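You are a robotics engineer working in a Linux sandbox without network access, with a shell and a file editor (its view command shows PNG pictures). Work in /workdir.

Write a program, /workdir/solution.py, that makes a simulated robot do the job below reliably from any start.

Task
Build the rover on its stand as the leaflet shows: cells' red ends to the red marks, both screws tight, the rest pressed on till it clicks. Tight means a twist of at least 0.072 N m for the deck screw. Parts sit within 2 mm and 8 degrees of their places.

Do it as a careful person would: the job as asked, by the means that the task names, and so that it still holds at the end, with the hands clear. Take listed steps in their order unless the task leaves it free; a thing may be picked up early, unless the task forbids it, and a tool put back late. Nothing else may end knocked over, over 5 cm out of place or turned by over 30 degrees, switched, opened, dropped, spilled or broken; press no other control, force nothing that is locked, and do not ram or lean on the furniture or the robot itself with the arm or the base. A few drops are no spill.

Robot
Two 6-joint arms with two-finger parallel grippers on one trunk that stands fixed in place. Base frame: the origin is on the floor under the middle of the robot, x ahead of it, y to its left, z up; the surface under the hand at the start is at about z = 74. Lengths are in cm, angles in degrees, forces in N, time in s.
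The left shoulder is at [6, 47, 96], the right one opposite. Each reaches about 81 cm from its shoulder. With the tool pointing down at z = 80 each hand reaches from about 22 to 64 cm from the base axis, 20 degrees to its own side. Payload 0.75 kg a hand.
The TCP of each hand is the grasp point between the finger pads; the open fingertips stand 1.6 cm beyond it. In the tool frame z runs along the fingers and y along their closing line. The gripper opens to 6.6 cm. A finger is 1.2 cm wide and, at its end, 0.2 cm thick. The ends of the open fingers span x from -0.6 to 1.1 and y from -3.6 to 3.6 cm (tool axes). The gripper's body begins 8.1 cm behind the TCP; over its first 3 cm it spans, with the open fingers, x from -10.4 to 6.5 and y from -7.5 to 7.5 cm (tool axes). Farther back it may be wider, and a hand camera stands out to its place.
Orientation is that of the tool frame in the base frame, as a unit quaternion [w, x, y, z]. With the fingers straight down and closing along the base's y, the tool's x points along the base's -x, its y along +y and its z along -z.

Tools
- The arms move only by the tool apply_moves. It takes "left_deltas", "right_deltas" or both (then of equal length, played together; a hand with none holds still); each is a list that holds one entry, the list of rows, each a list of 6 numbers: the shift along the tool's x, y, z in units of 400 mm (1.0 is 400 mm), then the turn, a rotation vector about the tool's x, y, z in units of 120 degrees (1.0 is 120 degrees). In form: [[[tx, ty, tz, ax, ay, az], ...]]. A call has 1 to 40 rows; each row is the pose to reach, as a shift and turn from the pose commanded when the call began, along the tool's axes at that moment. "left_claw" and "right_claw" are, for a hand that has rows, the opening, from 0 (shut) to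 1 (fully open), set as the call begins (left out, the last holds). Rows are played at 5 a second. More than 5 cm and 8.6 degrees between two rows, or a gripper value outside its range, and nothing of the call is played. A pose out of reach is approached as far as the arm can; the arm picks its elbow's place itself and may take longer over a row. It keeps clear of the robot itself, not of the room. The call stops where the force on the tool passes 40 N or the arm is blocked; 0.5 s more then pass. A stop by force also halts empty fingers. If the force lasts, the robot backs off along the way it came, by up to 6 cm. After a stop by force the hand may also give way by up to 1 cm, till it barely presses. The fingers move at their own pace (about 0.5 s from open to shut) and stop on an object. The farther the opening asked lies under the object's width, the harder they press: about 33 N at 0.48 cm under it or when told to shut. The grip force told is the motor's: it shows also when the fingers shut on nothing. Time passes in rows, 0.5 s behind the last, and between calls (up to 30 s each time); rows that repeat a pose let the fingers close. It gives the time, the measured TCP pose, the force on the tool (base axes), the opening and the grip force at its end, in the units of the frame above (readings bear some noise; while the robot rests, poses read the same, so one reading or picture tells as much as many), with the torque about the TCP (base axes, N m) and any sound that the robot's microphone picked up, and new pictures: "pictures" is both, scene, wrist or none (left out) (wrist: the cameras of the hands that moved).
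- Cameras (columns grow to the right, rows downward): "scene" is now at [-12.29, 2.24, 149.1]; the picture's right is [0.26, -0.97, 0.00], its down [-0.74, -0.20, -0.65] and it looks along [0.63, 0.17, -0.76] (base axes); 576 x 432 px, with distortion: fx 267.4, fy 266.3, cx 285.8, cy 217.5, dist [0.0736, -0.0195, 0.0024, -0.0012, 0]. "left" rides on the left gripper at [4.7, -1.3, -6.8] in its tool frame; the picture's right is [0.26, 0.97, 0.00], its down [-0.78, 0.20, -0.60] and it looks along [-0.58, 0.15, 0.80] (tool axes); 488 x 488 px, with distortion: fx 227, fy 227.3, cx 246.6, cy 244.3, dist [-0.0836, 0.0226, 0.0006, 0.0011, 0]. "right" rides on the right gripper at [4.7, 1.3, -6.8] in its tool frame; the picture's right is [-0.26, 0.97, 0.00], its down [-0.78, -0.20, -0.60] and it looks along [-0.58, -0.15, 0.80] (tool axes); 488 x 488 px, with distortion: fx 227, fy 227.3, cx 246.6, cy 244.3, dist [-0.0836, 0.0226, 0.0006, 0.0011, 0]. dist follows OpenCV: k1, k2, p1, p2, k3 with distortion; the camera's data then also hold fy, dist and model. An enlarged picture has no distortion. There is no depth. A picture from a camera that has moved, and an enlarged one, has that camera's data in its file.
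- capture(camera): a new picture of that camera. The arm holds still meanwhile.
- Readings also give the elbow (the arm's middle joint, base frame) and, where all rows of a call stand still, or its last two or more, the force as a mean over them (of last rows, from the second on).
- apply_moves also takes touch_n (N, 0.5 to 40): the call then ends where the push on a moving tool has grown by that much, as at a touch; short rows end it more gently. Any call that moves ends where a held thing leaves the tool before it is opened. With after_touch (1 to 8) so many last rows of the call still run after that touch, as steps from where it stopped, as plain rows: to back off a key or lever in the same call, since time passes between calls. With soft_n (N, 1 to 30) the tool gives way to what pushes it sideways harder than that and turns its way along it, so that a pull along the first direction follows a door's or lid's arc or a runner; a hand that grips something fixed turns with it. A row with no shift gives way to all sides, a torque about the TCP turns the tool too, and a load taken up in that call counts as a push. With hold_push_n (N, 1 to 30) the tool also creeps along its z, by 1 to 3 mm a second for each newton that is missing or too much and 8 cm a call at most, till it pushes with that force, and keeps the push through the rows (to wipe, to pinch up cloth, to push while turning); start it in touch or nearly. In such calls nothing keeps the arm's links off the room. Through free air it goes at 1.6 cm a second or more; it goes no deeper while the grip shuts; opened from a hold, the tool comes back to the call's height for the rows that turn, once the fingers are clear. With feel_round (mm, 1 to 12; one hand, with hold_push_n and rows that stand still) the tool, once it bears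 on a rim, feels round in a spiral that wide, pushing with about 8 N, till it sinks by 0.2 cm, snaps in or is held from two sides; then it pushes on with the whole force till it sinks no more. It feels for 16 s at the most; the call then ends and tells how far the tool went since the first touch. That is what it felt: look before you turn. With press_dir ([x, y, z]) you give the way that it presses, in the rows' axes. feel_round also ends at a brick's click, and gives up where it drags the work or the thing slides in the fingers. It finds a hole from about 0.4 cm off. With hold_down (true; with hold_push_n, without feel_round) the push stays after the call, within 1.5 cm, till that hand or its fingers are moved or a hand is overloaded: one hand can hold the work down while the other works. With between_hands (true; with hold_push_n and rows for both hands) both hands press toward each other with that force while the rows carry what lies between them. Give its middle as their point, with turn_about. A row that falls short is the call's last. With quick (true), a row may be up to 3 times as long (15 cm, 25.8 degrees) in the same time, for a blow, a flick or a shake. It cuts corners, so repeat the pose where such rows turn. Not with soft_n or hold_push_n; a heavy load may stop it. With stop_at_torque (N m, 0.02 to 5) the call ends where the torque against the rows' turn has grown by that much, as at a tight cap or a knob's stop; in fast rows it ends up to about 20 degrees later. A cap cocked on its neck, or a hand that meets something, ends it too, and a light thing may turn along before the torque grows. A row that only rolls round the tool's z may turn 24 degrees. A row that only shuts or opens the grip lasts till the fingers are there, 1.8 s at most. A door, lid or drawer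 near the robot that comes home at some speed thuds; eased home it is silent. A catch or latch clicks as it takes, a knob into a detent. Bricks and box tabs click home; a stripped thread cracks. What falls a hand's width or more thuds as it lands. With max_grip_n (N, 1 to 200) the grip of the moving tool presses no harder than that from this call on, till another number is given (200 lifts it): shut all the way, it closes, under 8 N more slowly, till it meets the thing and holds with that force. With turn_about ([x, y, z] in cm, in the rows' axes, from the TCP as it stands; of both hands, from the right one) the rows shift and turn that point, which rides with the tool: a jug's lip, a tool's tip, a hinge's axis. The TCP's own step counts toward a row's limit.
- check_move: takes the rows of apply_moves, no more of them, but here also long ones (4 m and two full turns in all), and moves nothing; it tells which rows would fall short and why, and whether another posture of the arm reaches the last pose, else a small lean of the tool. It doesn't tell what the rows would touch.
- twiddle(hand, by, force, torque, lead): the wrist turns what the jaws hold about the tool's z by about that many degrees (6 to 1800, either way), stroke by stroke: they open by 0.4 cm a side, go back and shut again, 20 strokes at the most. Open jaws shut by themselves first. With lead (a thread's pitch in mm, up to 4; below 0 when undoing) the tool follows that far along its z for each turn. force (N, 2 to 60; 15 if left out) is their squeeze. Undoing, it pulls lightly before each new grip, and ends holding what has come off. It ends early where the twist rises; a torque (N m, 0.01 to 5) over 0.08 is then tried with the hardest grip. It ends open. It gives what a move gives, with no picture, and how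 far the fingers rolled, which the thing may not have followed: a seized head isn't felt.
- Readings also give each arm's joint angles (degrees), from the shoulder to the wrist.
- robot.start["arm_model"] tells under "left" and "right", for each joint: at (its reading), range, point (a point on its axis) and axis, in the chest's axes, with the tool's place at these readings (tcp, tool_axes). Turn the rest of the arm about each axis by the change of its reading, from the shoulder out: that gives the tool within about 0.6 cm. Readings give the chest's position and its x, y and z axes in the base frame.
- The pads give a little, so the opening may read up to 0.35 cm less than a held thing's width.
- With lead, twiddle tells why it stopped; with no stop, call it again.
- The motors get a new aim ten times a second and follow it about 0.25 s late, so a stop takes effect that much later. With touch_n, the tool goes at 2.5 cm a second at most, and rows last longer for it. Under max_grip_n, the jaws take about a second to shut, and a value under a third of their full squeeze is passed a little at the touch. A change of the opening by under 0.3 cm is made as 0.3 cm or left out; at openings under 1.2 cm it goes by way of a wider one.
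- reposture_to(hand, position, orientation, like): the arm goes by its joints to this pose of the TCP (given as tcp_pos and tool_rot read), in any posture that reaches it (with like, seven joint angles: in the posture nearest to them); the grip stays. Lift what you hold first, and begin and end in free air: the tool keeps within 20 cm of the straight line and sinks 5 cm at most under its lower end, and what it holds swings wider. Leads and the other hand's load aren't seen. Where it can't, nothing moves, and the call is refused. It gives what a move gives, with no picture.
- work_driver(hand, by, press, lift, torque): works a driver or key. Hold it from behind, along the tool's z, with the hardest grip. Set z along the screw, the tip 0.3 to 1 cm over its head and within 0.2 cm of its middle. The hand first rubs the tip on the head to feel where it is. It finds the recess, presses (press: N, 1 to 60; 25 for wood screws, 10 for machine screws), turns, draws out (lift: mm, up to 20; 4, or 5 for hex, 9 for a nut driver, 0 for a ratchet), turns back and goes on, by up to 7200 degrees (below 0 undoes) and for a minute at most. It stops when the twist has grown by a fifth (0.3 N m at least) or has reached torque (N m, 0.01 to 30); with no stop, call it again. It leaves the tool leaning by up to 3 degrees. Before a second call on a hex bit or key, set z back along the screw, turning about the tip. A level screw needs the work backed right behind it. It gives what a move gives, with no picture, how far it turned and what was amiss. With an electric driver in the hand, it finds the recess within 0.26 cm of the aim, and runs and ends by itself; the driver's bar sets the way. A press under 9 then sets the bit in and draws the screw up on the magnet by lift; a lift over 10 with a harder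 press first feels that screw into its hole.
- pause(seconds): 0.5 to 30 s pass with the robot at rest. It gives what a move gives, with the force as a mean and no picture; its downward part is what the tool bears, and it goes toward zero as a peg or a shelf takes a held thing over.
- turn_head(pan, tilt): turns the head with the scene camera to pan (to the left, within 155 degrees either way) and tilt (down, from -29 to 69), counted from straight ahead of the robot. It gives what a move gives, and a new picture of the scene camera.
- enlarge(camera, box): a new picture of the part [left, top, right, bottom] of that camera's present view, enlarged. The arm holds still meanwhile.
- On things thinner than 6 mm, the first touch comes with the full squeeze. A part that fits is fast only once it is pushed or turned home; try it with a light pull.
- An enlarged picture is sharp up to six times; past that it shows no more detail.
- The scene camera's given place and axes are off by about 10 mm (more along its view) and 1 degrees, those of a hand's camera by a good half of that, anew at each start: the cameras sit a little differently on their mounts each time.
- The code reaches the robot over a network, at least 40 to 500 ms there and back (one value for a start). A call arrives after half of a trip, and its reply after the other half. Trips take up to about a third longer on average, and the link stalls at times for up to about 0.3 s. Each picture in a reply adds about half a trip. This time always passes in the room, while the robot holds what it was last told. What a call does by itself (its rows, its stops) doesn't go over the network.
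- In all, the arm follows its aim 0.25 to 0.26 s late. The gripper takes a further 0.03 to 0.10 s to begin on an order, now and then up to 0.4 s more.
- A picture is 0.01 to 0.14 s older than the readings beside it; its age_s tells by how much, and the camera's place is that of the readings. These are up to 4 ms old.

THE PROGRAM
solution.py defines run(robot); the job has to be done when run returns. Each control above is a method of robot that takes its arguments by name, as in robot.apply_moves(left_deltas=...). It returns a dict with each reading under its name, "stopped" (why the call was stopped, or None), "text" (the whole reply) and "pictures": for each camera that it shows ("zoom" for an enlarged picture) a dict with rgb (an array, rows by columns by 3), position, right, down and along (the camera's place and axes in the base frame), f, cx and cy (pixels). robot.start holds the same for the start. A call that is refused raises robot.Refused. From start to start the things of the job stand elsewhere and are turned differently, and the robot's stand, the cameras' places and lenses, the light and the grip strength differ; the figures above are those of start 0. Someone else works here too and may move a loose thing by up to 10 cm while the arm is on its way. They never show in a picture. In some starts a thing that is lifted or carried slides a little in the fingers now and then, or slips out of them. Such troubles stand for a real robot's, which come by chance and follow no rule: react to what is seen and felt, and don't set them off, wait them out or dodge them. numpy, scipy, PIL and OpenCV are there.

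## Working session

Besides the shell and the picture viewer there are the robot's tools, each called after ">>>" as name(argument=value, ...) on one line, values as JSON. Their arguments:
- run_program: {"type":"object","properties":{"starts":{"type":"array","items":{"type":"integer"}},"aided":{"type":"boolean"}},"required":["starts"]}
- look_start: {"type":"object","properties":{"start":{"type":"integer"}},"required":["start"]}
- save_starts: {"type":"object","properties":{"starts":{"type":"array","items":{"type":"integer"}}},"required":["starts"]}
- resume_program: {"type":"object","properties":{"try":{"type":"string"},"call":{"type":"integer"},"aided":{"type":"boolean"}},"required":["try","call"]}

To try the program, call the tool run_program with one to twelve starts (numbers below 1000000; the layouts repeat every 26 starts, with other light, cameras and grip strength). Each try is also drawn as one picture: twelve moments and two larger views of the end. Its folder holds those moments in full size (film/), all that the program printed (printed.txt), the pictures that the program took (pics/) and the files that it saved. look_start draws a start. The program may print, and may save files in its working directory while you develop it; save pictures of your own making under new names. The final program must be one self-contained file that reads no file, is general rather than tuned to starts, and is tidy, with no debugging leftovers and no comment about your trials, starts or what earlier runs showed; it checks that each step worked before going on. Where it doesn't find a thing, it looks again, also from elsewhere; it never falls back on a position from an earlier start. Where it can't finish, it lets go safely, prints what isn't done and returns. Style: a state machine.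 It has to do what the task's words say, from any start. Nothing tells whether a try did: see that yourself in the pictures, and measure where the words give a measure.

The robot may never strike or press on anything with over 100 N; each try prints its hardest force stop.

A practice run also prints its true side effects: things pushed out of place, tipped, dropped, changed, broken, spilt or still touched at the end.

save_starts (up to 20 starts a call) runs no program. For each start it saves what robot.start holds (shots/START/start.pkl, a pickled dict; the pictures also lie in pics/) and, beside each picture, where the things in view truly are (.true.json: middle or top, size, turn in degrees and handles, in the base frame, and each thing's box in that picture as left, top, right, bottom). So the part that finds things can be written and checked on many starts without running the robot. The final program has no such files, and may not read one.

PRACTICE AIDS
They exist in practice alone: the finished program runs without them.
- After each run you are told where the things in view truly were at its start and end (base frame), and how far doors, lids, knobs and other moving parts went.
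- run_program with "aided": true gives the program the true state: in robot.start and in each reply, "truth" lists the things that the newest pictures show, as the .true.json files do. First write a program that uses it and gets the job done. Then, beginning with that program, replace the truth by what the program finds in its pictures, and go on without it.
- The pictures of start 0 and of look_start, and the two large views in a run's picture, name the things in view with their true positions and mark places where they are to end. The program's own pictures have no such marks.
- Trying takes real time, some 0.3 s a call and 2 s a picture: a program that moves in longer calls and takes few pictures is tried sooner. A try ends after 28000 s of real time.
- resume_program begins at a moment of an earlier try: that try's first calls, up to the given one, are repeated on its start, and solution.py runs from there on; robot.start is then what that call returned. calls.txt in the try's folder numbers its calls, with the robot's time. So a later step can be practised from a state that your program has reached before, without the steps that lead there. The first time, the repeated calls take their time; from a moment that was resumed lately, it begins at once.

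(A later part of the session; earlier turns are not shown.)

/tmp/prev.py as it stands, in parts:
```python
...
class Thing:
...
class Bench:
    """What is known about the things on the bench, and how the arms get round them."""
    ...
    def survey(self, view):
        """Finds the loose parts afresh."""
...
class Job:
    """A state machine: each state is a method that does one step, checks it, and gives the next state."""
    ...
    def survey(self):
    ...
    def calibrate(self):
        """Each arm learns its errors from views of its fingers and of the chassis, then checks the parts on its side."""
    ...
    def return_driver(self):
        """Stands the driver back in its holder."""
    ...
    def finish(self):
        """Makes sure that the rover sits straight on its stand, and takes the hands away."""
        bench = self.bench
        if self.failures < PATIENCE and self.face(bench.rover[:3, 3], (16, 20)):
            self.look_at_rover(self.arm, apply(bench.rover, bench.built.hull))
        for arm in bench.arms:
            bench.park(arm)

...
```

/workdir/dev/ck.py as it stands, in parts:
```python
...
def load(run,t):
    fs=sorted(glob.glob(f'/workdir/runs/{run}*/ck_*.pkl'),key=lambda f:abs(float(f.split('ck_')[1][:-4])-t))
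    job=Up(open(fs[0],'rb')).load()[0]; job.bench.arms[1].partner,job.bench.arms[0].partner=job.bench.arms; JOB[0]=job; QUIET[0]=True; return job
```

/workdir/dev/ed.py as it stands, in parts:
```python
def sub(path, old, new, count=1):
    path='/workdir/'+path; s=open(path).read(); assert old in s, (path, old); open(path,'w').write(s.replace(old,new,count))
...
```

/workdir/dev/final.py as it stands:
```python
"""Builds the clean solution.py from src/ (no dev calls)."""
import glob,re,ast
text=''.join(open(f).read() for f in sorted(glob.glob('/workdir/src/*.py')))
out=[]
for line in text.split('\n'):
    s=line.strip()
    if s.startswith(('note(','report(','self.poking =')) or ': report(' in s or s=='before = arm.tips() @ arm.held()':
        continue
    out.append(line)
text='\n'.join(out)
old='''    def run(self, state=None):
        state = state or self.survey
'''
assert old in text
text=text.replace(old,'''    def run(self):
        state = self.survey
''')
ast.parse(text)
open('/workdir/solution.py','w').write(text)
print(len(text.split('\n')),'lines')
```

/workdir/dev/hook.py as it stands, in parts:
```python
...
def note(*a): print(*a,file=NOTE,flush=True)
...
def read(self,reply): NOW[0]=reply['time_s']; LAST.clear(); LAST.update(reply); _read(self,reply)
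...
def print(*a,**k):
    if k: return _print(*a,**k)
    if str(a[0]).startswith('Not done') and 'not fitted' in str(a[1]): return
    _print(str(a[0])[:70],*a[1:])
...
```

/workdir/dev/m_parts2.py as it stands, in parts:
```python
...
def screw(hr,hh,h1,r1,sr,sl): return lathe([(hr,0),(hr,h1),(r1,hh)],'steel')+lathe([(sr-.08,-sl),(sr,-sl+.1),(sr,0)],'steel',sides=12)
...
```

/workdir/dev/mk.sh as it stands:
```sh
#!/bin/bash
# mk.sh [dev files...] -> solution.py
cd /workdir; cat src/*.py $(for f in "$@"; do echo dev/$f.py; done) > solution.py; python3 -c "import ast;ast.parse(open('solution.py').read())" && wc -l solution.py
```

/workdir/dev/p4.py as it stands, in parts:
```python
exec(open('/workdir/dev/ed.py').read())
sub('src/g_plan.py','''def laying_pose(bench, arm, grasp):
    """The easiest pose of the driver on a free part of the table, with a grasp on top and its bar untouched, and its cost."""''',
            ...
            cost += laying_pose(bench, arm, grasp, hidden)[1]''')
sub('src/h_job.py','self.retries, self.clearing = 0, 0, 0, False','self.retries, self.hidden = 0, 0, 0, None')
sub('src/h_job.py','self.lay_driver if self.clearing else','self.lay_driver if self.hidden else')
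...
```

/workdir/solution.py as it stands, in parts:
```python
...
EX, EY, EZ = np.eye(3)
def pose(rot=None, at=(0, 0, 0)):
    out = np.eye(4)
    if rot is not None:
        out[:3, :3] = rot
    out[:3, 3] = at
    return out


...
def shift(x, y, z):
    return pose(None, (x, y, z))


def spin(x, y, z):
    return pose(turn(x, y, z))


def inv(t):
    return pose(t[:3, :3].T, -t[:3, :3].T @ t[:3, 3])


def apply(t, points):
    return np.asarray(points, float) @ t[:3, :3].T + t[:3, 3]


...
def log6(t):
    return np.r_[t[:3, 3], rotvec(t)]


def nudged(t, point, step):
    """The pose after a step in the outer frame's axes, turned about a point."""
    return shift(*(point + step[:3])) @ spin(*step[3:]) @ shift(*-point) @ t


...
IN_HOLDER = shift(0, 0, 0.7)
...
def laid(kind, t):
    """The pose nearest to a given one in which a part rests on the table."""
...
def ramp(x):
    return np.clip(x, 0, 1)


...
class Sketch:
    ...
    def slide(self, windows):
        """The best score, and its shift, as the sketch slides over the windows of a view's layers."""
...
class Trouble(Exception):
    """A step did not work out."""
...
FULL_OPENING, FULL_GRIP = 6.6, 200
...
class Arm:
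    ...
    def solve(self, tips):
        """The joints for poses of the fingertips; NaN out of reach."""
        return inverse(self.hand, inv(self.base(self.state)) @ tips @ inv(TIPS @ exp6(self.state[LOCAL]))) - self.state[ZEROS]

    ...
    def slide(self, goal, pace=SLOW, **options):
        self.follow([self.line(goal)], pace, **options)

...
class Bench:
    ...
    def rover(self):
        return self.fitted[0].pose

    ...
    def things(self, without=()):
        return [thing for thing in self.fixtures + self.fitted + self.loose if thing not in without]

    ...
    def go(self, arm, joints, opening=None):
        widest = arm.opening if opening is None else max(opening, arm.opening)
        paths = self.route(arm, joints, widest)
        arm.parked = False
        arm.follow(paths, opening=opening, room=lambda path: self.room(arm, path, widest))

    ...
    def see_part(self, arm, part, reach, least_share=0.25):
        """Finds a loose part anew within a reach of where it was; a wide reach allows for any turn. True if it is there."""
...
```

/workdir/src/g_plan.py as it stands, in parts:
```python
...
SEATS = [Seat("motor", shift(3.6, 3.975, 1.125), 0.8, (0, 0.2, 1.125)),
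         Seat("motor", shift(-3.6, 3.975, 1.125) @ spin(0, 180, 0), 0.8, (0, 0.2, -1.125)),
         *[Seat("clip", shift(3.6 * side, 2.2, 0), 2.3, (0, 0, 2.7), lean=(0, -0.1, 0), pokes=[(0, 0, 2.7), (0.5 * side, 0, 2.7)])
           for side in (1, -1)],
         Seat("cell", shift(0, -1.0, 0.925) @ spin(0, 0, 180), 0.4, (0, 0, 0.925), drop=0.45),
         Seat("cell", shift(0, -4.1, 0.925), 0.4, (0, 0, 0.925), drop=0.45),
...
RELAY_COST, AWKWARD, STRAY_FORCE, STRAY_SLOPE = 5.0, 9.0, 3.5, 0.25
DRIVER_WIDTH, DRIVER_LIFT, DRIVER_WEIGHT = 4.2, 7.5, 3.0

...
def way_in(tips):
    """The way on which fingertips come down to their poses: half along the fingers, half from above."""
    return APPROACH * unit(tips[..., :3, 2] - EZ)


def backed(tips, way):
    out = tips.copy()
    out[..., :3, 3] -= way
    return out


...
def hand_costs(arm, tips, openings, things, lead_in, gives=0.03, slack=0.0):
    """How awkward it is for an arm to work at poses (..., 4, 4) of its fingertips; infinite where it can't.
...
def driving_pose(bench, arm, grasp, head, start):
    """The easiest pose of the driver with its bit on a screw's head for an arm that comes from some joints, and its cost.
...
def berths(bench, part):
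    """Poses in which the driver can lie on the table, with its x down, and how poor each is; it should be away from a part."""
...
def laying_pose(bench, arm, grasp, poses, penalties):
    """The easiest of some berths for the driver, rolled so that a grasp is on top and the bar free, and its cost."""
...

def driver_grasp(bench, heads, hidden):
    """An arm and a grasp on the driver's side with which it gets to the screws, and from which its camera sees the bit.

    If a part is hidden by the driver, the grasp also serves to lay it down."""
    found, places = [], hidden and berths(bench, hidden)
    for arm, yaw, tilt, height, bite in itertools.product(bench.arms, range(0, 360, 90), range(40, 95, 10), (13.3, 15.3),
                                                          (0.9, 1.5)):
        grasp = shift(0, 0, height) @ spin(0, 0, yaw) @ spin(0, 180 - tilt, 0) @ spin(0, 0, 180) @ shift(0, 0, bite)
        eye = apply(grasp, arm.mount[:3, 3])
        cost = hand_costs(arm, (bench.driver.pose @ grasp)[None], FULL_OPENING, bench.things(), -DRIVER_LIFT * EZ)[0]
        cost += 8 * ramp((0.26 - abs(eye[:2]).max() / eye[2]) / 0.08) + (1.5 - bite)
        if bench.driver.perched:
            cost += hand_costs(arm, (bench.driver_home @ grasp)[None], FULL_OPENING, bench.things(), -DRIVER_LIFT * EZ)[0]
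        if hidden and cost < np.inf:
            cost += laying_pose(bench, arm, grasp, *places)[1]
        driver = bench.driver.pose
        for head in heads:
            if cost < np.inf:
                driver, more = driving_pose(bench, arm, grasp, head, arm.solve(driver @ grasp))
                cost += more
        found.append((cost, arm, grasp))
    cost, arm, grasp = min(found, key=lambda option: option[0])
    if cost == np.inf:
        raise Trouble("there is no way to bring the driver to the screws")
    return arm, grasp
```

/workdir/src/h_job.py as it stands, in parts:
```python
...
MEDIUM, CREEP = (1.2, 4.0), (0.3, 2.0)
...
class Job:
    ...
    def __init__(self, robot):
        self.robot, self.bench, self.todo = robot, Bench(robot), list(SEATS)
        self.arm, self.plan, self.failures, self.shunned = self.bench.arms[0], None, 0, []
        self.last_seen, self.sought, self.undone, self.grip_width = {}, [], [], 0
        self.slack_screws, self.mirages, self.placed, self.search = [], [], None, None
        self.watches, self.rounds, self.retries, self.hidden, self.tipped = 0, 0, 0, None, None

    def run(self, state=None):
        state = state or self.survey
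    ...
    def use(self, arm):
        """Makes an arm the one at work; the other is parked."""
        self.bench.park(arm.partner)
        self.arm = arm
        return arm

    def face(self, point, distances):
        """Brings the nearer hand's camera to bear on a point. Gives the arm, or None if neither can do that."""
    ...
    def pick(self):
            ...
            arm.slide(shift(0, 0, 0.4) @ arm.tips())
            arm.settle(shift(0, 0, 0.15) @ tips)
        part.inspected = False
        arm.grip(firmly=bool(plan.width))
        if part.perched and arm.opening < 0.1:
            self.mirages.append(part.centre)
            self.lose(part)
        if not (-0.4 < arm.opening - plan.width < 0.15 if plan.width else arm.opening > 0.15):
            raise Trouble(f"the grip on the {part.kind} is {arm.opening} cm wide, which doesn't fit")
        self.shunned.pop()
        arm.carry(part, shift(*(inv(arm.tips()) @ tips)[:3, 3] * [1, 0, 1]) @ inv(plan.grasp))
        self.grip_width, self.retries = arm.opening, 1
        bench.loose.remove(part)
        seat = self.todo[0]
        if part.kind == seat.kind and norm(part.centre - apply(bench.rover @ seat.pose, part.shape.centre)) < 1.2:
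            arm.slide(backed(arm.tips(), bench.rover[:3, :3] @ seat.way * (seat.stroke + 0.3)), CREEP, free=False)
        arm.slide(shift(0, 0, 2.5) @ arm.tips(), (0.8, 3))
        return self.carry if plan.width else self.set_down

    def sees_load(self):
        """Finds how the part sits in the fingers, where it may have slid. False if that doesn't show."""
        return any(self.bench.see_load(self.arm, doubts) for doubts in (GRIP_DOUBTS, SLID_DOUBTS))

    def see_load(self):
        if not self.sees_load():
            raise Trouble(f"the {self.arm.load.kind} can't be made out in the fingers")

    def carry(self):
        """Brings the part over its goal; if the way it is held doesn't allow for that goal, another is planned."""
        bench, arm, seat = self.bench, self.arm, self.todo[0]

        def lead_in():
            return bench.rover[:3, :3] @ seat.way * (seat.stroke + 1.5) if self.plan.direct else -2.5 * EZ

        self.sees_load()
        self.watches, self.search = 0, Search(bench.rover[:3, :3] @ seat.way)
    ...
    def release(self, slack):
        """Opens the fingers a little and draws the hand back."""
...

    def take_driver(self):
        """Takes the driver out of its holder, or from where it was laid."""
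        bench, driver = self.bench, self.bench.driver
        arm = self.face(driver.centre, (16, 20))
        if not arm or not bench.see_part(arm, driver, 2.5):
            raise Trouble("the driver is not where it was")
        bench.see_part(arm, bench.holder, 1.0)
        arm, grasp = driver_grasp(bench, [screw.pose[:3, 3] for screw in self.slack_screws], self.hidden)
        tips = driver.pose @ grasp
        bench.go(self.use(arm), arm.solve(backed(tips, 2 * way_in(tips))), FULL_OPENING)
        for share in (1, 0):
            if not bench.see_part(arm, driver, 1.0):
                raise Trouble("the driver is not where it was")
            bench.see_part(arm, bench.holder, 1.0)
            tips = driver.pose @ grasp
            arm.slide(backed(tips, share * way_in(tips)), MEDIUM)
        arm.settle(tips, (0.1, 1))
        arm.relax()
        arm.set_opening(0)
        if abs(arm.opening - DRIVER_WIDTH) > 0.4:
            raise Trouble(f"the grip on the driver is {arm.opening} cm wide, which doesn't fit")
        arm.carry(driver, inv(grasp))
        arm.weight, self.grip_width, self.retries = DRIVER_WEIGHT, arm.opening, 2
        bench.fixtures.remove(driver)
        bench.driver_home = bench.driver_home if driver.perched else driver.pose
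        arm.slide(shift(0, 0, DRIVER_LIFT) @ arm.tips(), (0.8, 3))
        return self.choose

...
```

```bash
cd /workdir; cp solution.py dev/solution_077_clean.py; cp -r src dev/src_077; python3 - <<'EOF'
exec(open('/workdir/dev/ed.py').read())
s=open('/workdir/src/g_plan.py').read()
i=s.index('def driver_grasp')
s=s[:i]+'''def driver_grasp(bench, heads, hidden):
    """An arm and a grasp on the driver's side with which it gets to the screws, and from which its camera sees the bit.

    Also gives the angle by which the driver must first be turned in its holder, where no side suits the wrist.
    If a part is hidden by the driver, the grasp also serves to lay it down."""
    best, places = (np.inf, None, None, 0), hidden and berths(bench, hidden)
    for skew, arm, yaw, tilt, height, bite in itertools.product(
            (0,) if bench.driver.perched else (0, -DRIVER_SKEW, DRIVER_SKEW), bench.arms,
            range(0, 360, 90), range(40, 95, 10), (13.3, 15.3), (0.9, 1.5)):
        if skew and best[0] < AWKWARD + 3:
            break
        grasp = shift(0, 0, height) @ spin(0, 0, yaw) @ spin(0, 180 - tilt, 0) @ spin(0, 0, 180) @ shift(0, 0, bite)
        eye, driver = apply(grasp, arm.mount[:3, 3]), bench.driver.pose @ spin(0, 0, skew)
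        cost = hand_costs(arm, (driver @ grasp)[None], FULL_OPENING, bench.things(), -DRIVER_LIFT * EZ)[0]
        cost += 8 * ramp((0.26 - abs(eye[:2]).max() / eye[2]) / 0.08) + (1.5 - bite)
        if bench.driver.perched:
            cost += hand_costs(arm, (bench.driver_home @ grasp)[None], FULL_OPENING, bench.things(), -DRIVER_LIFT * EZ)[0]
        if hidden and cost < np.inf:
            cost += laying_pose(bench, arm, grasp, *places)[1]
        for head in heads:
            if cost < np.inf:
                driver, more = driving_pose(bench, arm, grasp, head, arm.solve(driver @ grasp))
                cost += more
        best = min(best, (cost + 5 * bool(skew), arm, grasp, skew), key=lambda option: option[0])
    if best[0] == np.inf:
        raise Trouble("there is no way to bring the driver to the screws")
    return best[1:]


def turning_grasp(bench, skew):
    """An arm and a grasp on the driver's top with which it can be turned in its holder by an angle."""
    grasps = np.array([shift(0, 0, 19.3) @ spin(0, 0, yaw) @ spin(0, 180 - tilt, 0) @ spin(0, 0, roll)
                       for yaw in range(0, 360, 90) for tilt in range(0, 45, 5) for roll in (0, 180)])
    tips = np.array([bench.driver.pose @ spin(0, 0, angle) @ grasps for angle in (0, skew)])
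    costs = np.array([hand_costs(arm, tips, FULL_OPENING, bench.things(), -2.5 * EZ).sum(0) for arm in bench.arms])
    if costs.min() == np.inf:
        raise Trouble("there is no way to turn the driver in its holder")
    side, best = np.unravel_index(costs.argmin(), costs.shape)
    return bench.arms[side], grasps[best]
'''
s=s.replace('''        if skew and best[0] < AWKWARD + 3:
            break
''','''        if skew and not best[3] and best[0] < AWKWARD + 3:
            break
''')
s=s.replace('DRIVER_WIDTH, DRIVER_LIFT, DRIVER_WEIGHT = 4.2, 7.5, 3.0','DRIVER_WIDTH, DRIVER_LIFT, DRIVER_WEIGHT, DRIVER_SKEW = 4.2, 7.5, 3.0, 14')
open('/workdir/src/g_plan.py','w').write(s)
sub('src/h_job.py','''    def take_driver(self):
        """Takes the driver out of its holder, or from where it was laid."""
        bench, driver = self.bench, self.bench.driver
        arm = self.face(driver.centre, (16, 20))
        if not arm or not bench.see_part(arm, driver, 2.5):
            raise Trouble("the driver is not where it was")
        bench.see_part(arm, bench.holder, 1.0)
        arm, grasp = driver_grasp(bench, [screw.pose[:3, 3] for screw in self.slack_screws], self.hidden)
        tips = driver.pose @ grasp
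        bench.go(self.use(arm), arm.solve(backed(tips, 2 * way_in(tips))), FULL_OPENING)
        for share in (1, 0):
            if not bench.see_part(arm, driver, 1.0):
''','''    def grip_driver(self, arm, grasp, in_view=True):
        """Shuts a hand on the driver's handle."""
        bench, driver = self.bench, self.bench.driver
        tips = driver.pose @ grasp
        bench.go(self.use(arm), arm.solve(backed(tips, 2 * way_in(tips))), FULL_OPENING)
        for share in (1, 0):
            if not bench.see_part(arm, driver, 1.0) and in_view:
''')
sub('src/h_job.py','''cm wide, which doesn't fit")
        arm.carry(driver, inv(grasp))
''','''cm wide, which doesn't fit")

    def turn_driver(self):
        """Turns the driver a little in its holder, by its top, so that the wrist can get squarely at one of its sides."""
        driver, step = self.bench.driver, np.r_[0, 0, 0, self.skew * EZ]
        arm, grasp = turning_grasp(self.bench, self.skew)
        self.grip_driver(arm, grasp, in_view=False)
        arm.slide(nudged(arm.tips(), driver.pose[:3, 3], step), CREEP, free=False)
        driver.pose = nudged(driver.pose, driver.pose[:3, 3], step)
        self.release(FULL_OPENING)
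        self.turns += 1
        return self.take_driver

    def take_driver(self):
        """Takes the driver out of its holder, or from where it was laid."""
        bench, driver = self.bench, self.bench.driver
        arm = self.face(driver.centre, (16, 20))
        if not arm or not bench.see_part(arm, driver, 2.5):
            raise Trouble("the driver is not where it was")
        bench.see_part(arm, bench.holder, 1.0)
        arm, grasp, self.skew = driver_grasp(bench, [screw.pose[:3, 3] for screw in self.slack_screws], self.hidden, self.turns < 2)
        note('  driver', self.skew, log6(inv(bench.holder.pose @ IN_HOLDER) @ driver.pose))
        if self.skew:
            return self.turn_driver
        self.grip_driver(arm, grasp)
        arm.carry(driver, inv(grasp))
''')
sub('src/h_job.py','''        arm, grasp, self.skew = driver_grasp(bench, [screw.pose[:3, 3] for screw in self.slack_screws], self.hidden, self.turns < 2)
''','''        heads, turnable = [screw.pose[:3, 3] for screw in self.slack_screws], self.turns < 2 and not driver.perched
        arm, grasp, self.skew = driver_grasp(bench, heads, self.hidden, turnable)
''')
sub('src/h_job.py','''        self.watches, self.rounds, self.retries, self.hidden, self.tipped = 0, 0, 0, None, None
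''','''        self.watches, self.rounds, self.retries, self.hidden, self.tipped = 0, 0, 0, None, None
        self.skew, self.turns = 0, 0
''')
sub('src/g_plan.py','def driver_grasp(bench, heads, hidden):','def driver_grasp(bench, heads, hidden, turnable):')
sub('src/g_plan.py','(0,) if bench.driver.perched else (0, -DRIVER_SKEW, DRIVER_SKEW), bench.arms,','(0, -DRIVER_SKEW, DRIVER_SKEW) if turnable else (0,), bench.arms,')
EOF
grep -n "def nudged" -A8 src/*.py
cat > /tmp/t4.py <<'EOF'
exec(open('/workdir/dev/ck.py').read())
import time
np.set_printoptions(precision=1,suppress=True,linewidth=160)
for run in ['073_start138','068_start128','072_start130','066_start73']:
    job=load(run,900); bench=job.bench
    heads=[(bench.rover@s.pose)[:3,3] for s in SEATS if s.kind=='screw']
    t=time.time(); arm,grasp,skew=driver_grasp(bench,heads,None,True)
    print(run,arm.hand,skew,grasp[:3,2],grasp[:3,3],time.time()-t)
    for sk in (-14,14):
        arm,g=turning_grasp(bench,sk)
        print('  ',sk,arm.hand,g[:3,2],apply(g,arm.mount[:3,3]),arm.solve(bench.driver.pose@g),arm.solve(bench.driver.pose@spin(0,0,sk)@g))
EOF
python3 /tmp/t4.py; cat dev/hook.py | head -70
```

```text
src/a_core.py:76:def nudged(t, point, step):
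src/a_core.py-77-    """The pose after a step in the outer frame's axes, turned about a point."""
src/a_core.py-78-    return shift(*(point + step[:3])) @ spin(*step[3:]) @ shift(*-point) @ t
src/a_core.py-79-
src/a_core.py-80-
src/a_core.py-81-def step_to(a, b, point):
src/a_core.py-82-    """The step from pose a to pose b, as seen at a point that is given in their own frame."""
src/a_core.py-83-    return np.r_[apply(b, point) - apply(a, point), rotvec(b[:3, :3] @ a[:3, :3].T)]
src/a_core.py-84-
073_start138 right -14 [ 0.   0.9 -0.3] [ 0.   0.8 13. ] 8.78295612335205
   -14 right [ 0.   0.3 -1. ] [-1.3 -6.4 26.4] [19.3 46.2 39.9 -0.5 78.   3.1] [20.6 47.3 37.9 -4.4 79.6 18.5]
   14 right [ 0.   0.3 -1. ] [-1.3 -6.4 26.4] [19.3 46.2 39.9 -0.5 78.   3.1] [ 18.   46.6  39.1   3.5  78.6 -12.4]
068_start128 right 0 [ 0.   0.9 -0.3] [ 0.   0.8 15. ] 2.5851032733917236
   -14 right [ 0.   0.2 -1. ] [-1.3 -5.9 26.9] [ 8.1 41.8 47.2  4.1 80.7  7.3] [ 9.  42.3 46.2  1.5 81.7 22.3]
   14 right [ 0.   0.2 -1. ] [-1.3 -5.9 26.9] [ 8.1 41.8 47.2  4.1 80.7  7.3] [ 7.2 41.9 47.   6.7 80.9 -7.8]
072_start130 right 0 [ 0.   0.9 -0.3] [ 0.   0.8 13. ] 4.72236180305481
   -14 right [ 0.  0. -1.] [-1.2 -4.5 27.8] [35.1 20.  83.4  1.3 76.6 29.3] [35.  20.  83.5  1.3 76.5 43.3]
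   14 right [ 0.  0. -1.] [-1.2 -4.5 27.8] [35.1 20.  83.4  1.3 76.6 29.3] [35.2 20.1 83.3  1.3 76.6 15.4]
066_start73 right 0 [ 0.   0.9 -0.3] [ 0.   0.8 13. ] 4.077834367752075
   -14 right [ 0.   0.1 -1. ] [-1.2 -5.2 27.4] [17.3 44.8 41.3 -0.8 91.6 15.7] [17.7 45.5 40.1 -1.9 92.7 30. ]
   14 right [ 0.   0.1 -1. ] [-1.2 -5.2 27.4] [17.3 44.8 41.3 -0.8 91.6 15.7] [16.9 44.5 41.9  0.5 91.   1.3]
# ---- development only
import pickle,time,os,traceback,re
np.set_printoptions(suppress=True,precision=2,linewidth=200)
os.makedirs('o',exist_ok=True); NOTE=open('notes.txt','w'); T0=time.time(); NPIC=[0]; NOW=[0.]; CALLS=[0]
def note(*a): print(*a,file=NOTE,flush=True)
def show(v,g=.8): return np.ascontiguousarray((np.clip(v.image/1.15,0,1)**g*255).astype(np.uint8)[...,::-1])
def keep(v): return dict(image=v.image.astype(np.float16),focal=v.focal,centre=v.centre,eye=v.eye.copy())
def name_of(shape): return next((k for k,s in SHAPES.items() if s is shape),'fingers' if len(shape.planes)==2 else 'built')
_locate=locate; QUIET=[True]
def locate(view,shape,guesses,reach,spread,others=(),tries=3,sampled=False):
    t0=time.time(); f=_locate(view,shape,guesses,reach,spread,others,tries,sampled)
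    if view.size.max()<1000 and not QUIET[0]:
        NPIC[0]+=1; n=NPIC[0]; im=show(view); t=f.pose if f else guesses[0]
        view.cover(others); s=Sketch(view,shape,t,500)
        for u in s.at: cv2.circle(im,tuple(np.round(u*8).astype(int)),5,(255,0,255),-1,cv2.LINE_AA,3)
        txt=f'{n} {name_of(shape)} {f.score if f else -1:.2f}'; cv2.putText(im,txt,(3,20),0,.7,(255,0,0),2); cv2.imwrite(f'o/{n:04d}.jpg',im)
        note('   #'+txt,f'sh{f.share if f else 0:.2f}',step_to(guesses[0],t,shape.centre),f'n{len(guesses)} r{reach:.1f} {time.time()-t0:.1f}s')
        pickle.dump(dict(jpg=cv2.imencode('.jpg',(np.clip(view.image/1.5,0,1)*255).astype(np.uint8),[1,97])[1],focal=view.focal,centre=view.centre,eye=view.eye,shape=name_of(shape),
            guesses=np.array(guesses),reach=reach,spread=spread,pose=t,others=[(name_of(s),p) for s,p in others],opening=[a.opening for a in JOB[0].bench.arms],done=len(JOB[0].bench.fitted),rover=JOB[0].bench.rover),open(f'o/{n:04d}.pkl','wb'))
    return f
_read=Arm.read; LAST={}
def read(self,reply): NOW[0]=reply['time_s']; LAST.clear(); LAST.update(reply); _read(self,reply)
Arm.read=read
JOB=[None]
def traced(name):
    f=getattr(Job,name)
    @functools.wraps(f)
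    def g(self,*a):
        if name=='choose': checkpoint(self)
        JOB[0]=self; QUIET[0]=name=='survey'; p=self.plan
        note(f'{name} t{NOW[0]:.0f} w{time.time()-T0:.0f}',self.todo[0].kind if self.todo else '',*([p.arm.hand,f'cost {p.cost:.1f} direct {p.direct} {p.part.kind} tilt {angle_between((p.part.pose@p.pick)[:3,2],-EZ):.0f}>{angle_between((p.goal@p.grasp)[:3,2],-EZ):.0f} w{p.width} at',p.part.centre.round()] if name=='pick' else []))
        try: return f(self,*a)
        except Exception as e:
            note('  !!',repr(e))
            if not isinstance(e,Trouble): traceback.print_exc()
            raise
    setattr(Job,name,g)
for _n in 'survey calibrate choose hunt pick carry set_down insert watch mend check poke take_driver lay_driver drive return_driver recover reseat drag finish abandon'.split():
    if hasattr(Job,_n): traced(_n)
def report(job,force,goal=None):
    b,p=job.bench,job.plan; a=job.arm; R=b.rover; goal=p.goal if goal is None else goal; sh=SHAPES['bit' if a.load is b.driver else p.part.kind]; F=np.array(LAST[a.hand+'_wrist_force']); text=a.heard
    loc=lambda t,g:np.r_[R[:3,:3].T@step_to(g,t,sh.centre)[:3],R[:3,:3].T@step_to(g,t,sh.centre)[3:]]; I=lambda v:v.round().astype(int)
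    if not a.load: note(f' P {force}',I(100*R[:3,:3].T@(a.tips()-job.poking)[:3,3]),'F',I(F),'g',a.opening,LAST[a.hand+'_gripper_force'],text); return
    t=a.tips()@a.held(); m=loc(t,goal); note(f' R {force}: m',I(m[:3]*100),f'{norm(m[3:]):.1f}','F',I(F),'g',a.opening,LAST[a.hand+'_gripper_force'],text,f'#{NPIC[0]}')
SEEN=[0,'feel',26]
_play=Arm.play; TQ=open('torque.txt','w')
def play(self,aims,opening=None,**o):
    t=_play(self,aims,opening,**o); h=self.hand
    print(HANDS.index(h),*np.r_[inverse(h,self.aim),self.joints,LAST[h+'_wrist_force'],LAST[h+'_torque']].round(3),file=TQ,flush=True); return t
Arm.play=play

import sys,types,glob,io
def brief(t): return ' | '.join(l for l in t.split('\n') if l and not re.match('(left|right)_|chest|head |time_s|(left|right) joints allow|stops so far',l))
class Proxy:
    def __init__(s,r): s.r=r; s.start=r.start; s.Refused=r.Refused
    def __getattr__(s,n):
        f=getattr(s.r,n)
        def g(**k):
            CALLS[0]+=1; r=f(**k)
            if 'time_s' in r: NOW[0]=r['time_s']
            t=brief(r.get('text',''))
            if t and n!='enlarge': note('   >',CALLS[0],n,t[:400])
            return r
        return g
ROBOT=[None]
class Pk(pickle.Pickler):
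    def persistent_id(s,o):
        if isinstance(o,Proxy): return ('robot',0)
        if isinstance(o,type) and globals().get(o.__name__) is o and o.__module__==__name__: return ('class',o.__name__)
        if isinstance(o,Shape): return next((('shape',k) for k,v in SHAPES.items() if v is o),None)
```

```bash
cd /workdir; cat > dev/short.py <<'EOF'

np.set_printoptions(suppress=True,precision=2,linewidth=200)
def note(*a):
    if a[0].strip()=='driver': print(*a)
def report(*a): pass
_see=Bench.see_part
def see_part(self,arm,part,reach,*a):
    before=part.pose; r=_see(self,arm,part,reach,*a)
    if part.kind in('driver','holder'): print('see',part.kind,r,log6(inv(before)@part.pose))
    return r
Bench.see_part=see_part
def run(robot):
    job=Job(robot); job.survey(); job.calibrate(); b=job.bench
    job.slack_screws=[Thing('screw',b.rover@s.pose) for s in SEATS if s.kind=='screw']
    state=job.take_driver
    while state!=job.choose:
        print(state.__name__); state=state(); print('opening',job.arm.opening,job.arm.force)
    job.return_driver(); job.finish(); print(job.undone)
EOF
bash dev/mk.sh short
```

```text
3264 solution.py
```

>>> run_program(starts=[164,138], aided=true)

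```text
start 164: the program ran to its end; ended at 278 s after 148 calls; force stops 0; side effects: none; picture: runs/078_start164/film.png
truly, at the start (base frame, cm): gear motor middle [43.9, 18.8, 75.1], turned -172.0 degrees; gear motor middle [35.4, -8.6, 75.1], turned -157.0 degrees; battery cell middle [35.2, 8.7, 74.9], turned 64.0 degrees; battery cell middle [65.8, 40.6, 74.9], turned -94.0 degrees; rover deck middle [45.5, -18.7, 76.0], turned -98.0 degrees; motor clip middle [34.9, 20.1, 74.6], turned -33.0 degrees; motor clip middle [46.5, -31.9, 74.6], turned 133.0 degrees; front bumper middle [56.4, 33.1, 74.8], turned -156.0 degrees; deck screw middle [31.9, -32.6, 74.4], turned -156.0 degrees; deck screw middle [51.0, -5.7, 74.4], turned 153.0 degrees; rover controller middle [62.8, 19.5, 74.8], turned -162.0 degrees; motor shield middle [34.2, 42.4, 74.9], turned 39.0 degrees; sonar sensor middle [52.9, 16.5, 74.7], turned 15.0 degrees; lamp dome middle [46.9, 13.0, 74.6], turned 39.0 degrees; lamp dome middle [34.9, -23.5, 74.6], turned -129.0 degrees; rover antenna middle [58.2, 42.2, 74.8], turned -38.0 degrees
truly, at the end (base frame, cm): gear motor middle [43.9, 18.8, 75.1], turned -172.0 degrees; gear motor middle [35.4, -8.6, 75.1], turned -157.0 degrees; battery cell middle [35.2, 8.7, 74.9], turned 64.0 degrees; battery cell middle [65.8, 40.6, 74.9], turned -94.0 degrees; rover deck middle [45.5, -18.7, 76.0], turned -98.0 degrees; motor clip middle [34.9, 20.1, 74.6], turned -33.0 degrees; motor clip middle [46.5, -31.9, 74.6], turned 133.0 degrees; front bumper middle [56.4, 33.1, 74.8], turned -156.0 degrees; deck screw middle [31.9, -32.6, 74.4], turned -156.0 degrees; deck screw middle [51.0, -5.7, 74.4], turned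 153.0 degrees; rover controller middle [62.8, 19.5, 74.8], turned -162.0 degrees; motor shield middle [34.2, 42.4, 74.9], turned 39.0 degrees; sonar sensor middle [52.9, 16.5, 74.7], turned 15.0 degrees; lamp dome middle [46.9, 13.0, 74.6], turned 39.0 degrees; lamp dome middle [34.9, -23.5, 74.6], turned -129.0 degrees; rover antenna middle [58.2, 42.2, 74.8], turned -38.0 degrees
take_driver
see driver True [-0.25 -0.46  0.25 -0.32  0.02  0.26]
see holder True [-0.3  -0.32  0.39 -0.36  0.09 -0.05]
  driver -14 [ 0.05 -0.14 -0.13  0.04 -0.07  0.31]
opening 6.6 [-9.7 -2.6 -3. ]
turn_driver
see driver True [-0.04  0.13  0.12  0.23  0.12 -0.26]
see holder True [0.01 0.08 0.   0.   0.   0.07]
see driver True [ 0.01  0.03  0.05  0.03 -0.09  0.04]
see holder True [ 0.03  0.02  0.    0.    0.   -0.01]
opening 6.57 [-16.6  -6.2  -5.5]
take_driver
see driver True [-0.1  -0.14  0.02 -2.37  0.75 -0.29]
see holder True [-0.01  0.02  0.    0.    0.   -0.11]
  driver 0 [ -0.14  -0.22   0.06  -1.98   0.95 -14.15]
see driver True [ 0.03  0.02  0.03  0.23 -0.18 -0.2 ]
see holder True [-0.1   0.01  0.    0.    0.    0.15]
see driver True [ 0.02  0.06  0.01  0.22 -0.07 -0.34]
see holder True [ 0.04 -0.05  0.    0.    0.   -0.03]
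opening 4.17 [ 1.6  1.2 -8.5]
see holder True [ 0.07 -0.09  0.    0.    0.    0.24]
see holder True [ 0.01  0.05  0.    0.    0.   -0.03]
see driver True [-0.14 -0.    0.09 -0.25  0.48 -0.4 ]
[]

start 138: the program ran to its end; ended at 338 s after 152 calls; force stops 0; side effects: none; picture: runs/078_start138/film.png
truly, at the start (base frame, cm): gear motor middle [43.9, 18.7, 75.1], turned -172.0 degrees; gear motor middle [35.4, -8.6, 75.1], turned -157.0 degrees; battery cell middle [35.2, 8.7, 74.9], turned 64.0 degrees; battery cell middle [65.8, 40.6, 74.9], turned -94.0 degrees; rover deck middle [45.5, -18.7, 76.0], turned -98.0 degrees; motor clip middle [34.9, 20.1, 74.6], turned -33.0 degrees; motor clip middle [46.5, -31.9, 74.6], turned 133.0 degrees; front bumper middle [56.4, 33.1, 74.8], turned -156.0 degrees; deck screw middle [31.8, -32.6, 74.4], turned -156.0 degrees; deck screw middle [51.0, -5.7, 74.4], turned 153.0 degrees; rover controller middle [62.8, 19.5, 74.8], turned -162.0 degrees; motor shield middle [34.2, 42.4, 74.9], turned 39.0 degrees; sonar sensor middle [53.0, 16.5, 74.7], turned 15.0 degrees; lamp dome middle [46.9, 13.0, 74.6], turned 39.0 degrees; lamp dome middle [34.9, -23.5, 74.6], turned -129.0 degrees; rover antenna middle [58.2, 42.2, 74.8], turned -38.0 degrees
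truly, at the end (base frame, cm): gear motor middle [43.9, 18.7, 75.1], turned -172.0 degrees; gear motor middle [35.4, -8.6, 75.1], turned -157.0 degrees; battery cell middle [35.2, 8.7, 74.9], turned 64.0 degrees; battery cell middle [65.8, 40.6, 74.9], turned -94.0 degrees; rover deck middle [45.5, -18.7, 76.0], turned -98.0 degrees; motor clip middle [34.9, 20.1, 74.6], turned -33.0 degrees; motor clip middle [46.5, -31.9, 74.6], turned 133.0 degrees; front bumper middle [56.4, 33.1, 74.8], turned -156.0 degrees; deck screw middle [31.8, -32.6, 74.4], turned -156.0 degrees; deck screw middle [51.0, -5.7, 74.4], turned 153.0 degrees; rover controller middle [62.8, 19.5, 74.8], turned -162.0 degrees; motor shield middle [34.2, 42.4, 74.9], turned 39.0 degrees; sonar sensor middle [53.0, 16.5, 74.7], turned 15.0 degrees; lamp dome middle [46.9, 13.0, 74.6], turned 39.0 degrees; lamp dome middle [34.9, -23.5, 74.6], turned -129.0 degrees; rover antenna middle [58.2, 42.2, 74.8], turned -38.0 degrees
take_driver
see driver True [-0.2  -0.42  0.35  0.11  0.02 -0.04]
see holder True [-0.27 -0.35  0.44 -0.23  0.14 -0.11]
  driver -14 [ 0.07 -0.08 -0.09  0.34 -0.12  0.08]
opening 6.57 [-11.1  -2.1  -3.1]
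turn_driver
see driver True [-0.08  0.05  0.05 -0.04  0.16 -0.03]
see holder True [-0.07  0.1   0.    0.    0.    0.21]
see driver True [-0.07  0.04  0.05  0.06  0.04  0.04]
see holder True [-0.01  0.01  0.    0.    0.   -0.08]
opening 6.57 [-17.4  -6.9  -6.8]
take_driver
see driver True [-0.02 -0.04  0.03  0.86  0.27 -0.18]
see holder True [ 0.1  -0.14  0.    0.    0.   -0.12]
  driver 0 [ -0.13   0.02   0.04   1.26   0.2  -14.11]
see driver True [-0.1  -0.01  0.09 -0.03  0.04 -0.18]
see holder True [-0.18  0.08  0.    0.    0.    0.32]
see driver True [ 0.01 -0.03 -0.07  0.01  0.03 -0.14]
see holder True [ 0.03 -0.13  0.    0.    0.   -0.01]
opening 4.14 [  1.2   2.2 -10. ]
see holder True [-0.14  0.02  0.    0.    0.    0.42]
see holder True [ 0.06  0.16  0.    0.    0.   -0.06]
see driver True [-0.06 -0.01  0.12 -0.09  0.13 -0.05]
[]
```

```bash
cd /workdir; python3 dev/final.py; python3 dev/lint.py; diff dev/solution_077_clean.py solution.py; python3 -c "import solution"
```

```text
3228 lines
undefined []
unused []
attrs never read []
longest line 130 []
['                print(f"{state.__name__}: {trouble}")', '            print("Not done:", line)']
1861c1861
< DRIVER_WIDTH, DRIVER_LIFT, DRIVER_WEIGHT = 4.2, 7.5, 3.0
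---
> DRIVER_WIDTH, DRIVER_LIFT, DRIVER_WEIGHT, DRIVER_SKEW = 4.2, 7.5, 3.0, 14
2346c2346
< def driver_grasp(bench, heads, hidden):
---
> def driver_grasp(bench, heads, hidden, turnable):
2348a2349
>     Also gives the angle by which the driver must first be turned in its holder, where no side suits the wrist.
2350,2352c2351,2356
<     found, places = [], hidden and berths(bench, hidden)
<     for arm, yaw, tilt, height, bite in itertools.product(bench.arms, range(0, 360, 90), range(40, 95, 10), (13.3, 15.3),
<                                                           (0.9, 1.5)):
---
>     best, places = (np.inf, None, None, 0), hidden and berths(bench, hidden)
>     for skew, arm, yaw, tilt, height, bite in itertools.product(
>             (0, -DRIVER_SKEW, DRIVER_SKEW) if turnable else (0,), bench.arms,
>             range(0, 360, 90), range(40, 95, 10), (13.3, 15.3), (0.9, 1.5)):
>         if skew and not best[3] and best[0] < AWKWARD + 3:
>             break
2354,2355c2358,2359
<         eye = apply(grasp, arm.mount[:3, 3])
<         cost = hand_costs(arm, (bench.driver.pose @ grasp)[None], FULL_OPENING, bench.things(), -DRIVER_LIFT * EZ)[0]
---
>         eye, driver = apply(grasp, arm.mount[:3, 3]), bench.driver.pose @ spin(0, 0, skew)
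>         cost = hand_costs(arm, (driver @ grasp)[None], FULL_OPENING, bench.things(), -DRIVER_LIFT * EZ)[0]
2361d2364
<         driver = bench.driver.pose
2366,2368c2369,2370
<         found.append((cost, arm, grasp))
<     cost, arm, grasp = min(found, key=lambda option: option[0])
<     if cost == np.inf:
---
>         best = min(best, (cost + 5 * bool(skew), arm, grasp, skew), key=lambda option: option[0])
>     if best[0] == np.inf:
2370c2372,2384
<     return arm, grasp
---
>     return best[1:]
> 
> 
> def turning_grasp(bench, skew):
>     """An arm and a grasp on the driver's top with which it can be turned in its holder by an angle."""
>     grasps = np.array([shift(0, 0, 19.3) @ spin(0, 0, yaw) @ spin(0, 180 - tilt, 0) @ spin(0, 0, roll)
>                        for yaw in range(0, 360, 90) for tilt in range(0, 45, 5) for roll in (0, 180)])
>     tips = np.array([bench.driver.pose @ spin(0, 0, angle) @ grasps for angle in (0, skew)])
>     costs = np.array([hand_costs(arm, tips, FULL_OPENING, bench.things(), -2.5 * EZ).sum(0) for arm in bench.arms])
>     if costs.min() == np.inf:
>         raise Trouble("there is no way to turn the driver in its holder")
>     side, best = np.unravel_index(costs.argmin(), costs.shape)
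>     return bench.arms[side], grasps[best]
2406a2421
>         self.skew, self.turns = 0, 0
2961,2962c2976,2977
<     def take_driver(self):
<         """Takes the driver out of its holder, or from where it was laid."""
---
>     def grip_driver(self, arm, grasp, in_view=True):
>         """Shuts a hand on the driver's handle."""
2964,2968d2978
<         arm = self.face(driver.centre, (16, 20))
<         if not arm or not bench.see_part(arm, driver, 2.5):
<             raise Trouble("the driver is not where it was")
<         bench.see_part(arm, bench.holder, 1.0)
<         arm, grasp = driver_grasp(bench, [screw.pose[:3, 3] for screw in self.slack_screws], self.hidden)
2972c2982
<             if not bench.see_part(arm, driver, 1.0):
---
>             if not bench.see_part(arm, driver, 1.0) and in_view:
2981a2992,3015
> 
>     def turn_driver(self):
>         """Turns the driver a little in its holder, by its top, so that the wrist can get squarely at one of its sides."""
>         driver, step = self.bench.driver, np.r_[0, 0, 0, self.skew * EZ]
>         arm, grasp = turning_grasp(self.bench, self.skew)
>         self.grip_driver(arm, grasp, in_view=False)
>         arm.slide(nudged(arm.tips(), driver.pose[:3, 3], step), CREEP, free=False)
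>         driver.pose = nudged(driver.pose, driver.pose[:3, 3], step)
>         self.release(FULL_OPENING)
>         self.turns += 1
>         return self.take_driver
> 
>     def take_driver(self):
>         """Takes the driver out of its holder, or from where it was laid."""
>         bench, driver = self.bench, self.bench.driver
>         arm = self.face(driver.centre, (16, 20))
>         if not arm or not bench.see_part(arm, driver, 2.5):
>             raise Trouble("the driver is not where it was")
>         bench.see_part(arm, bench.holder, 1.0)
>         heads, turnable = [screw.pose[:3, 3] for screw in self.slack_screws], self.turns < 2 and not driver.perched
>         arm, grasp, self.skew = driver_grasp(bench, heads, self.hidden, turnable)
>         if self.skew:
>             return self.turn_driver
>         self.grip_driver(arm, grasp)
```

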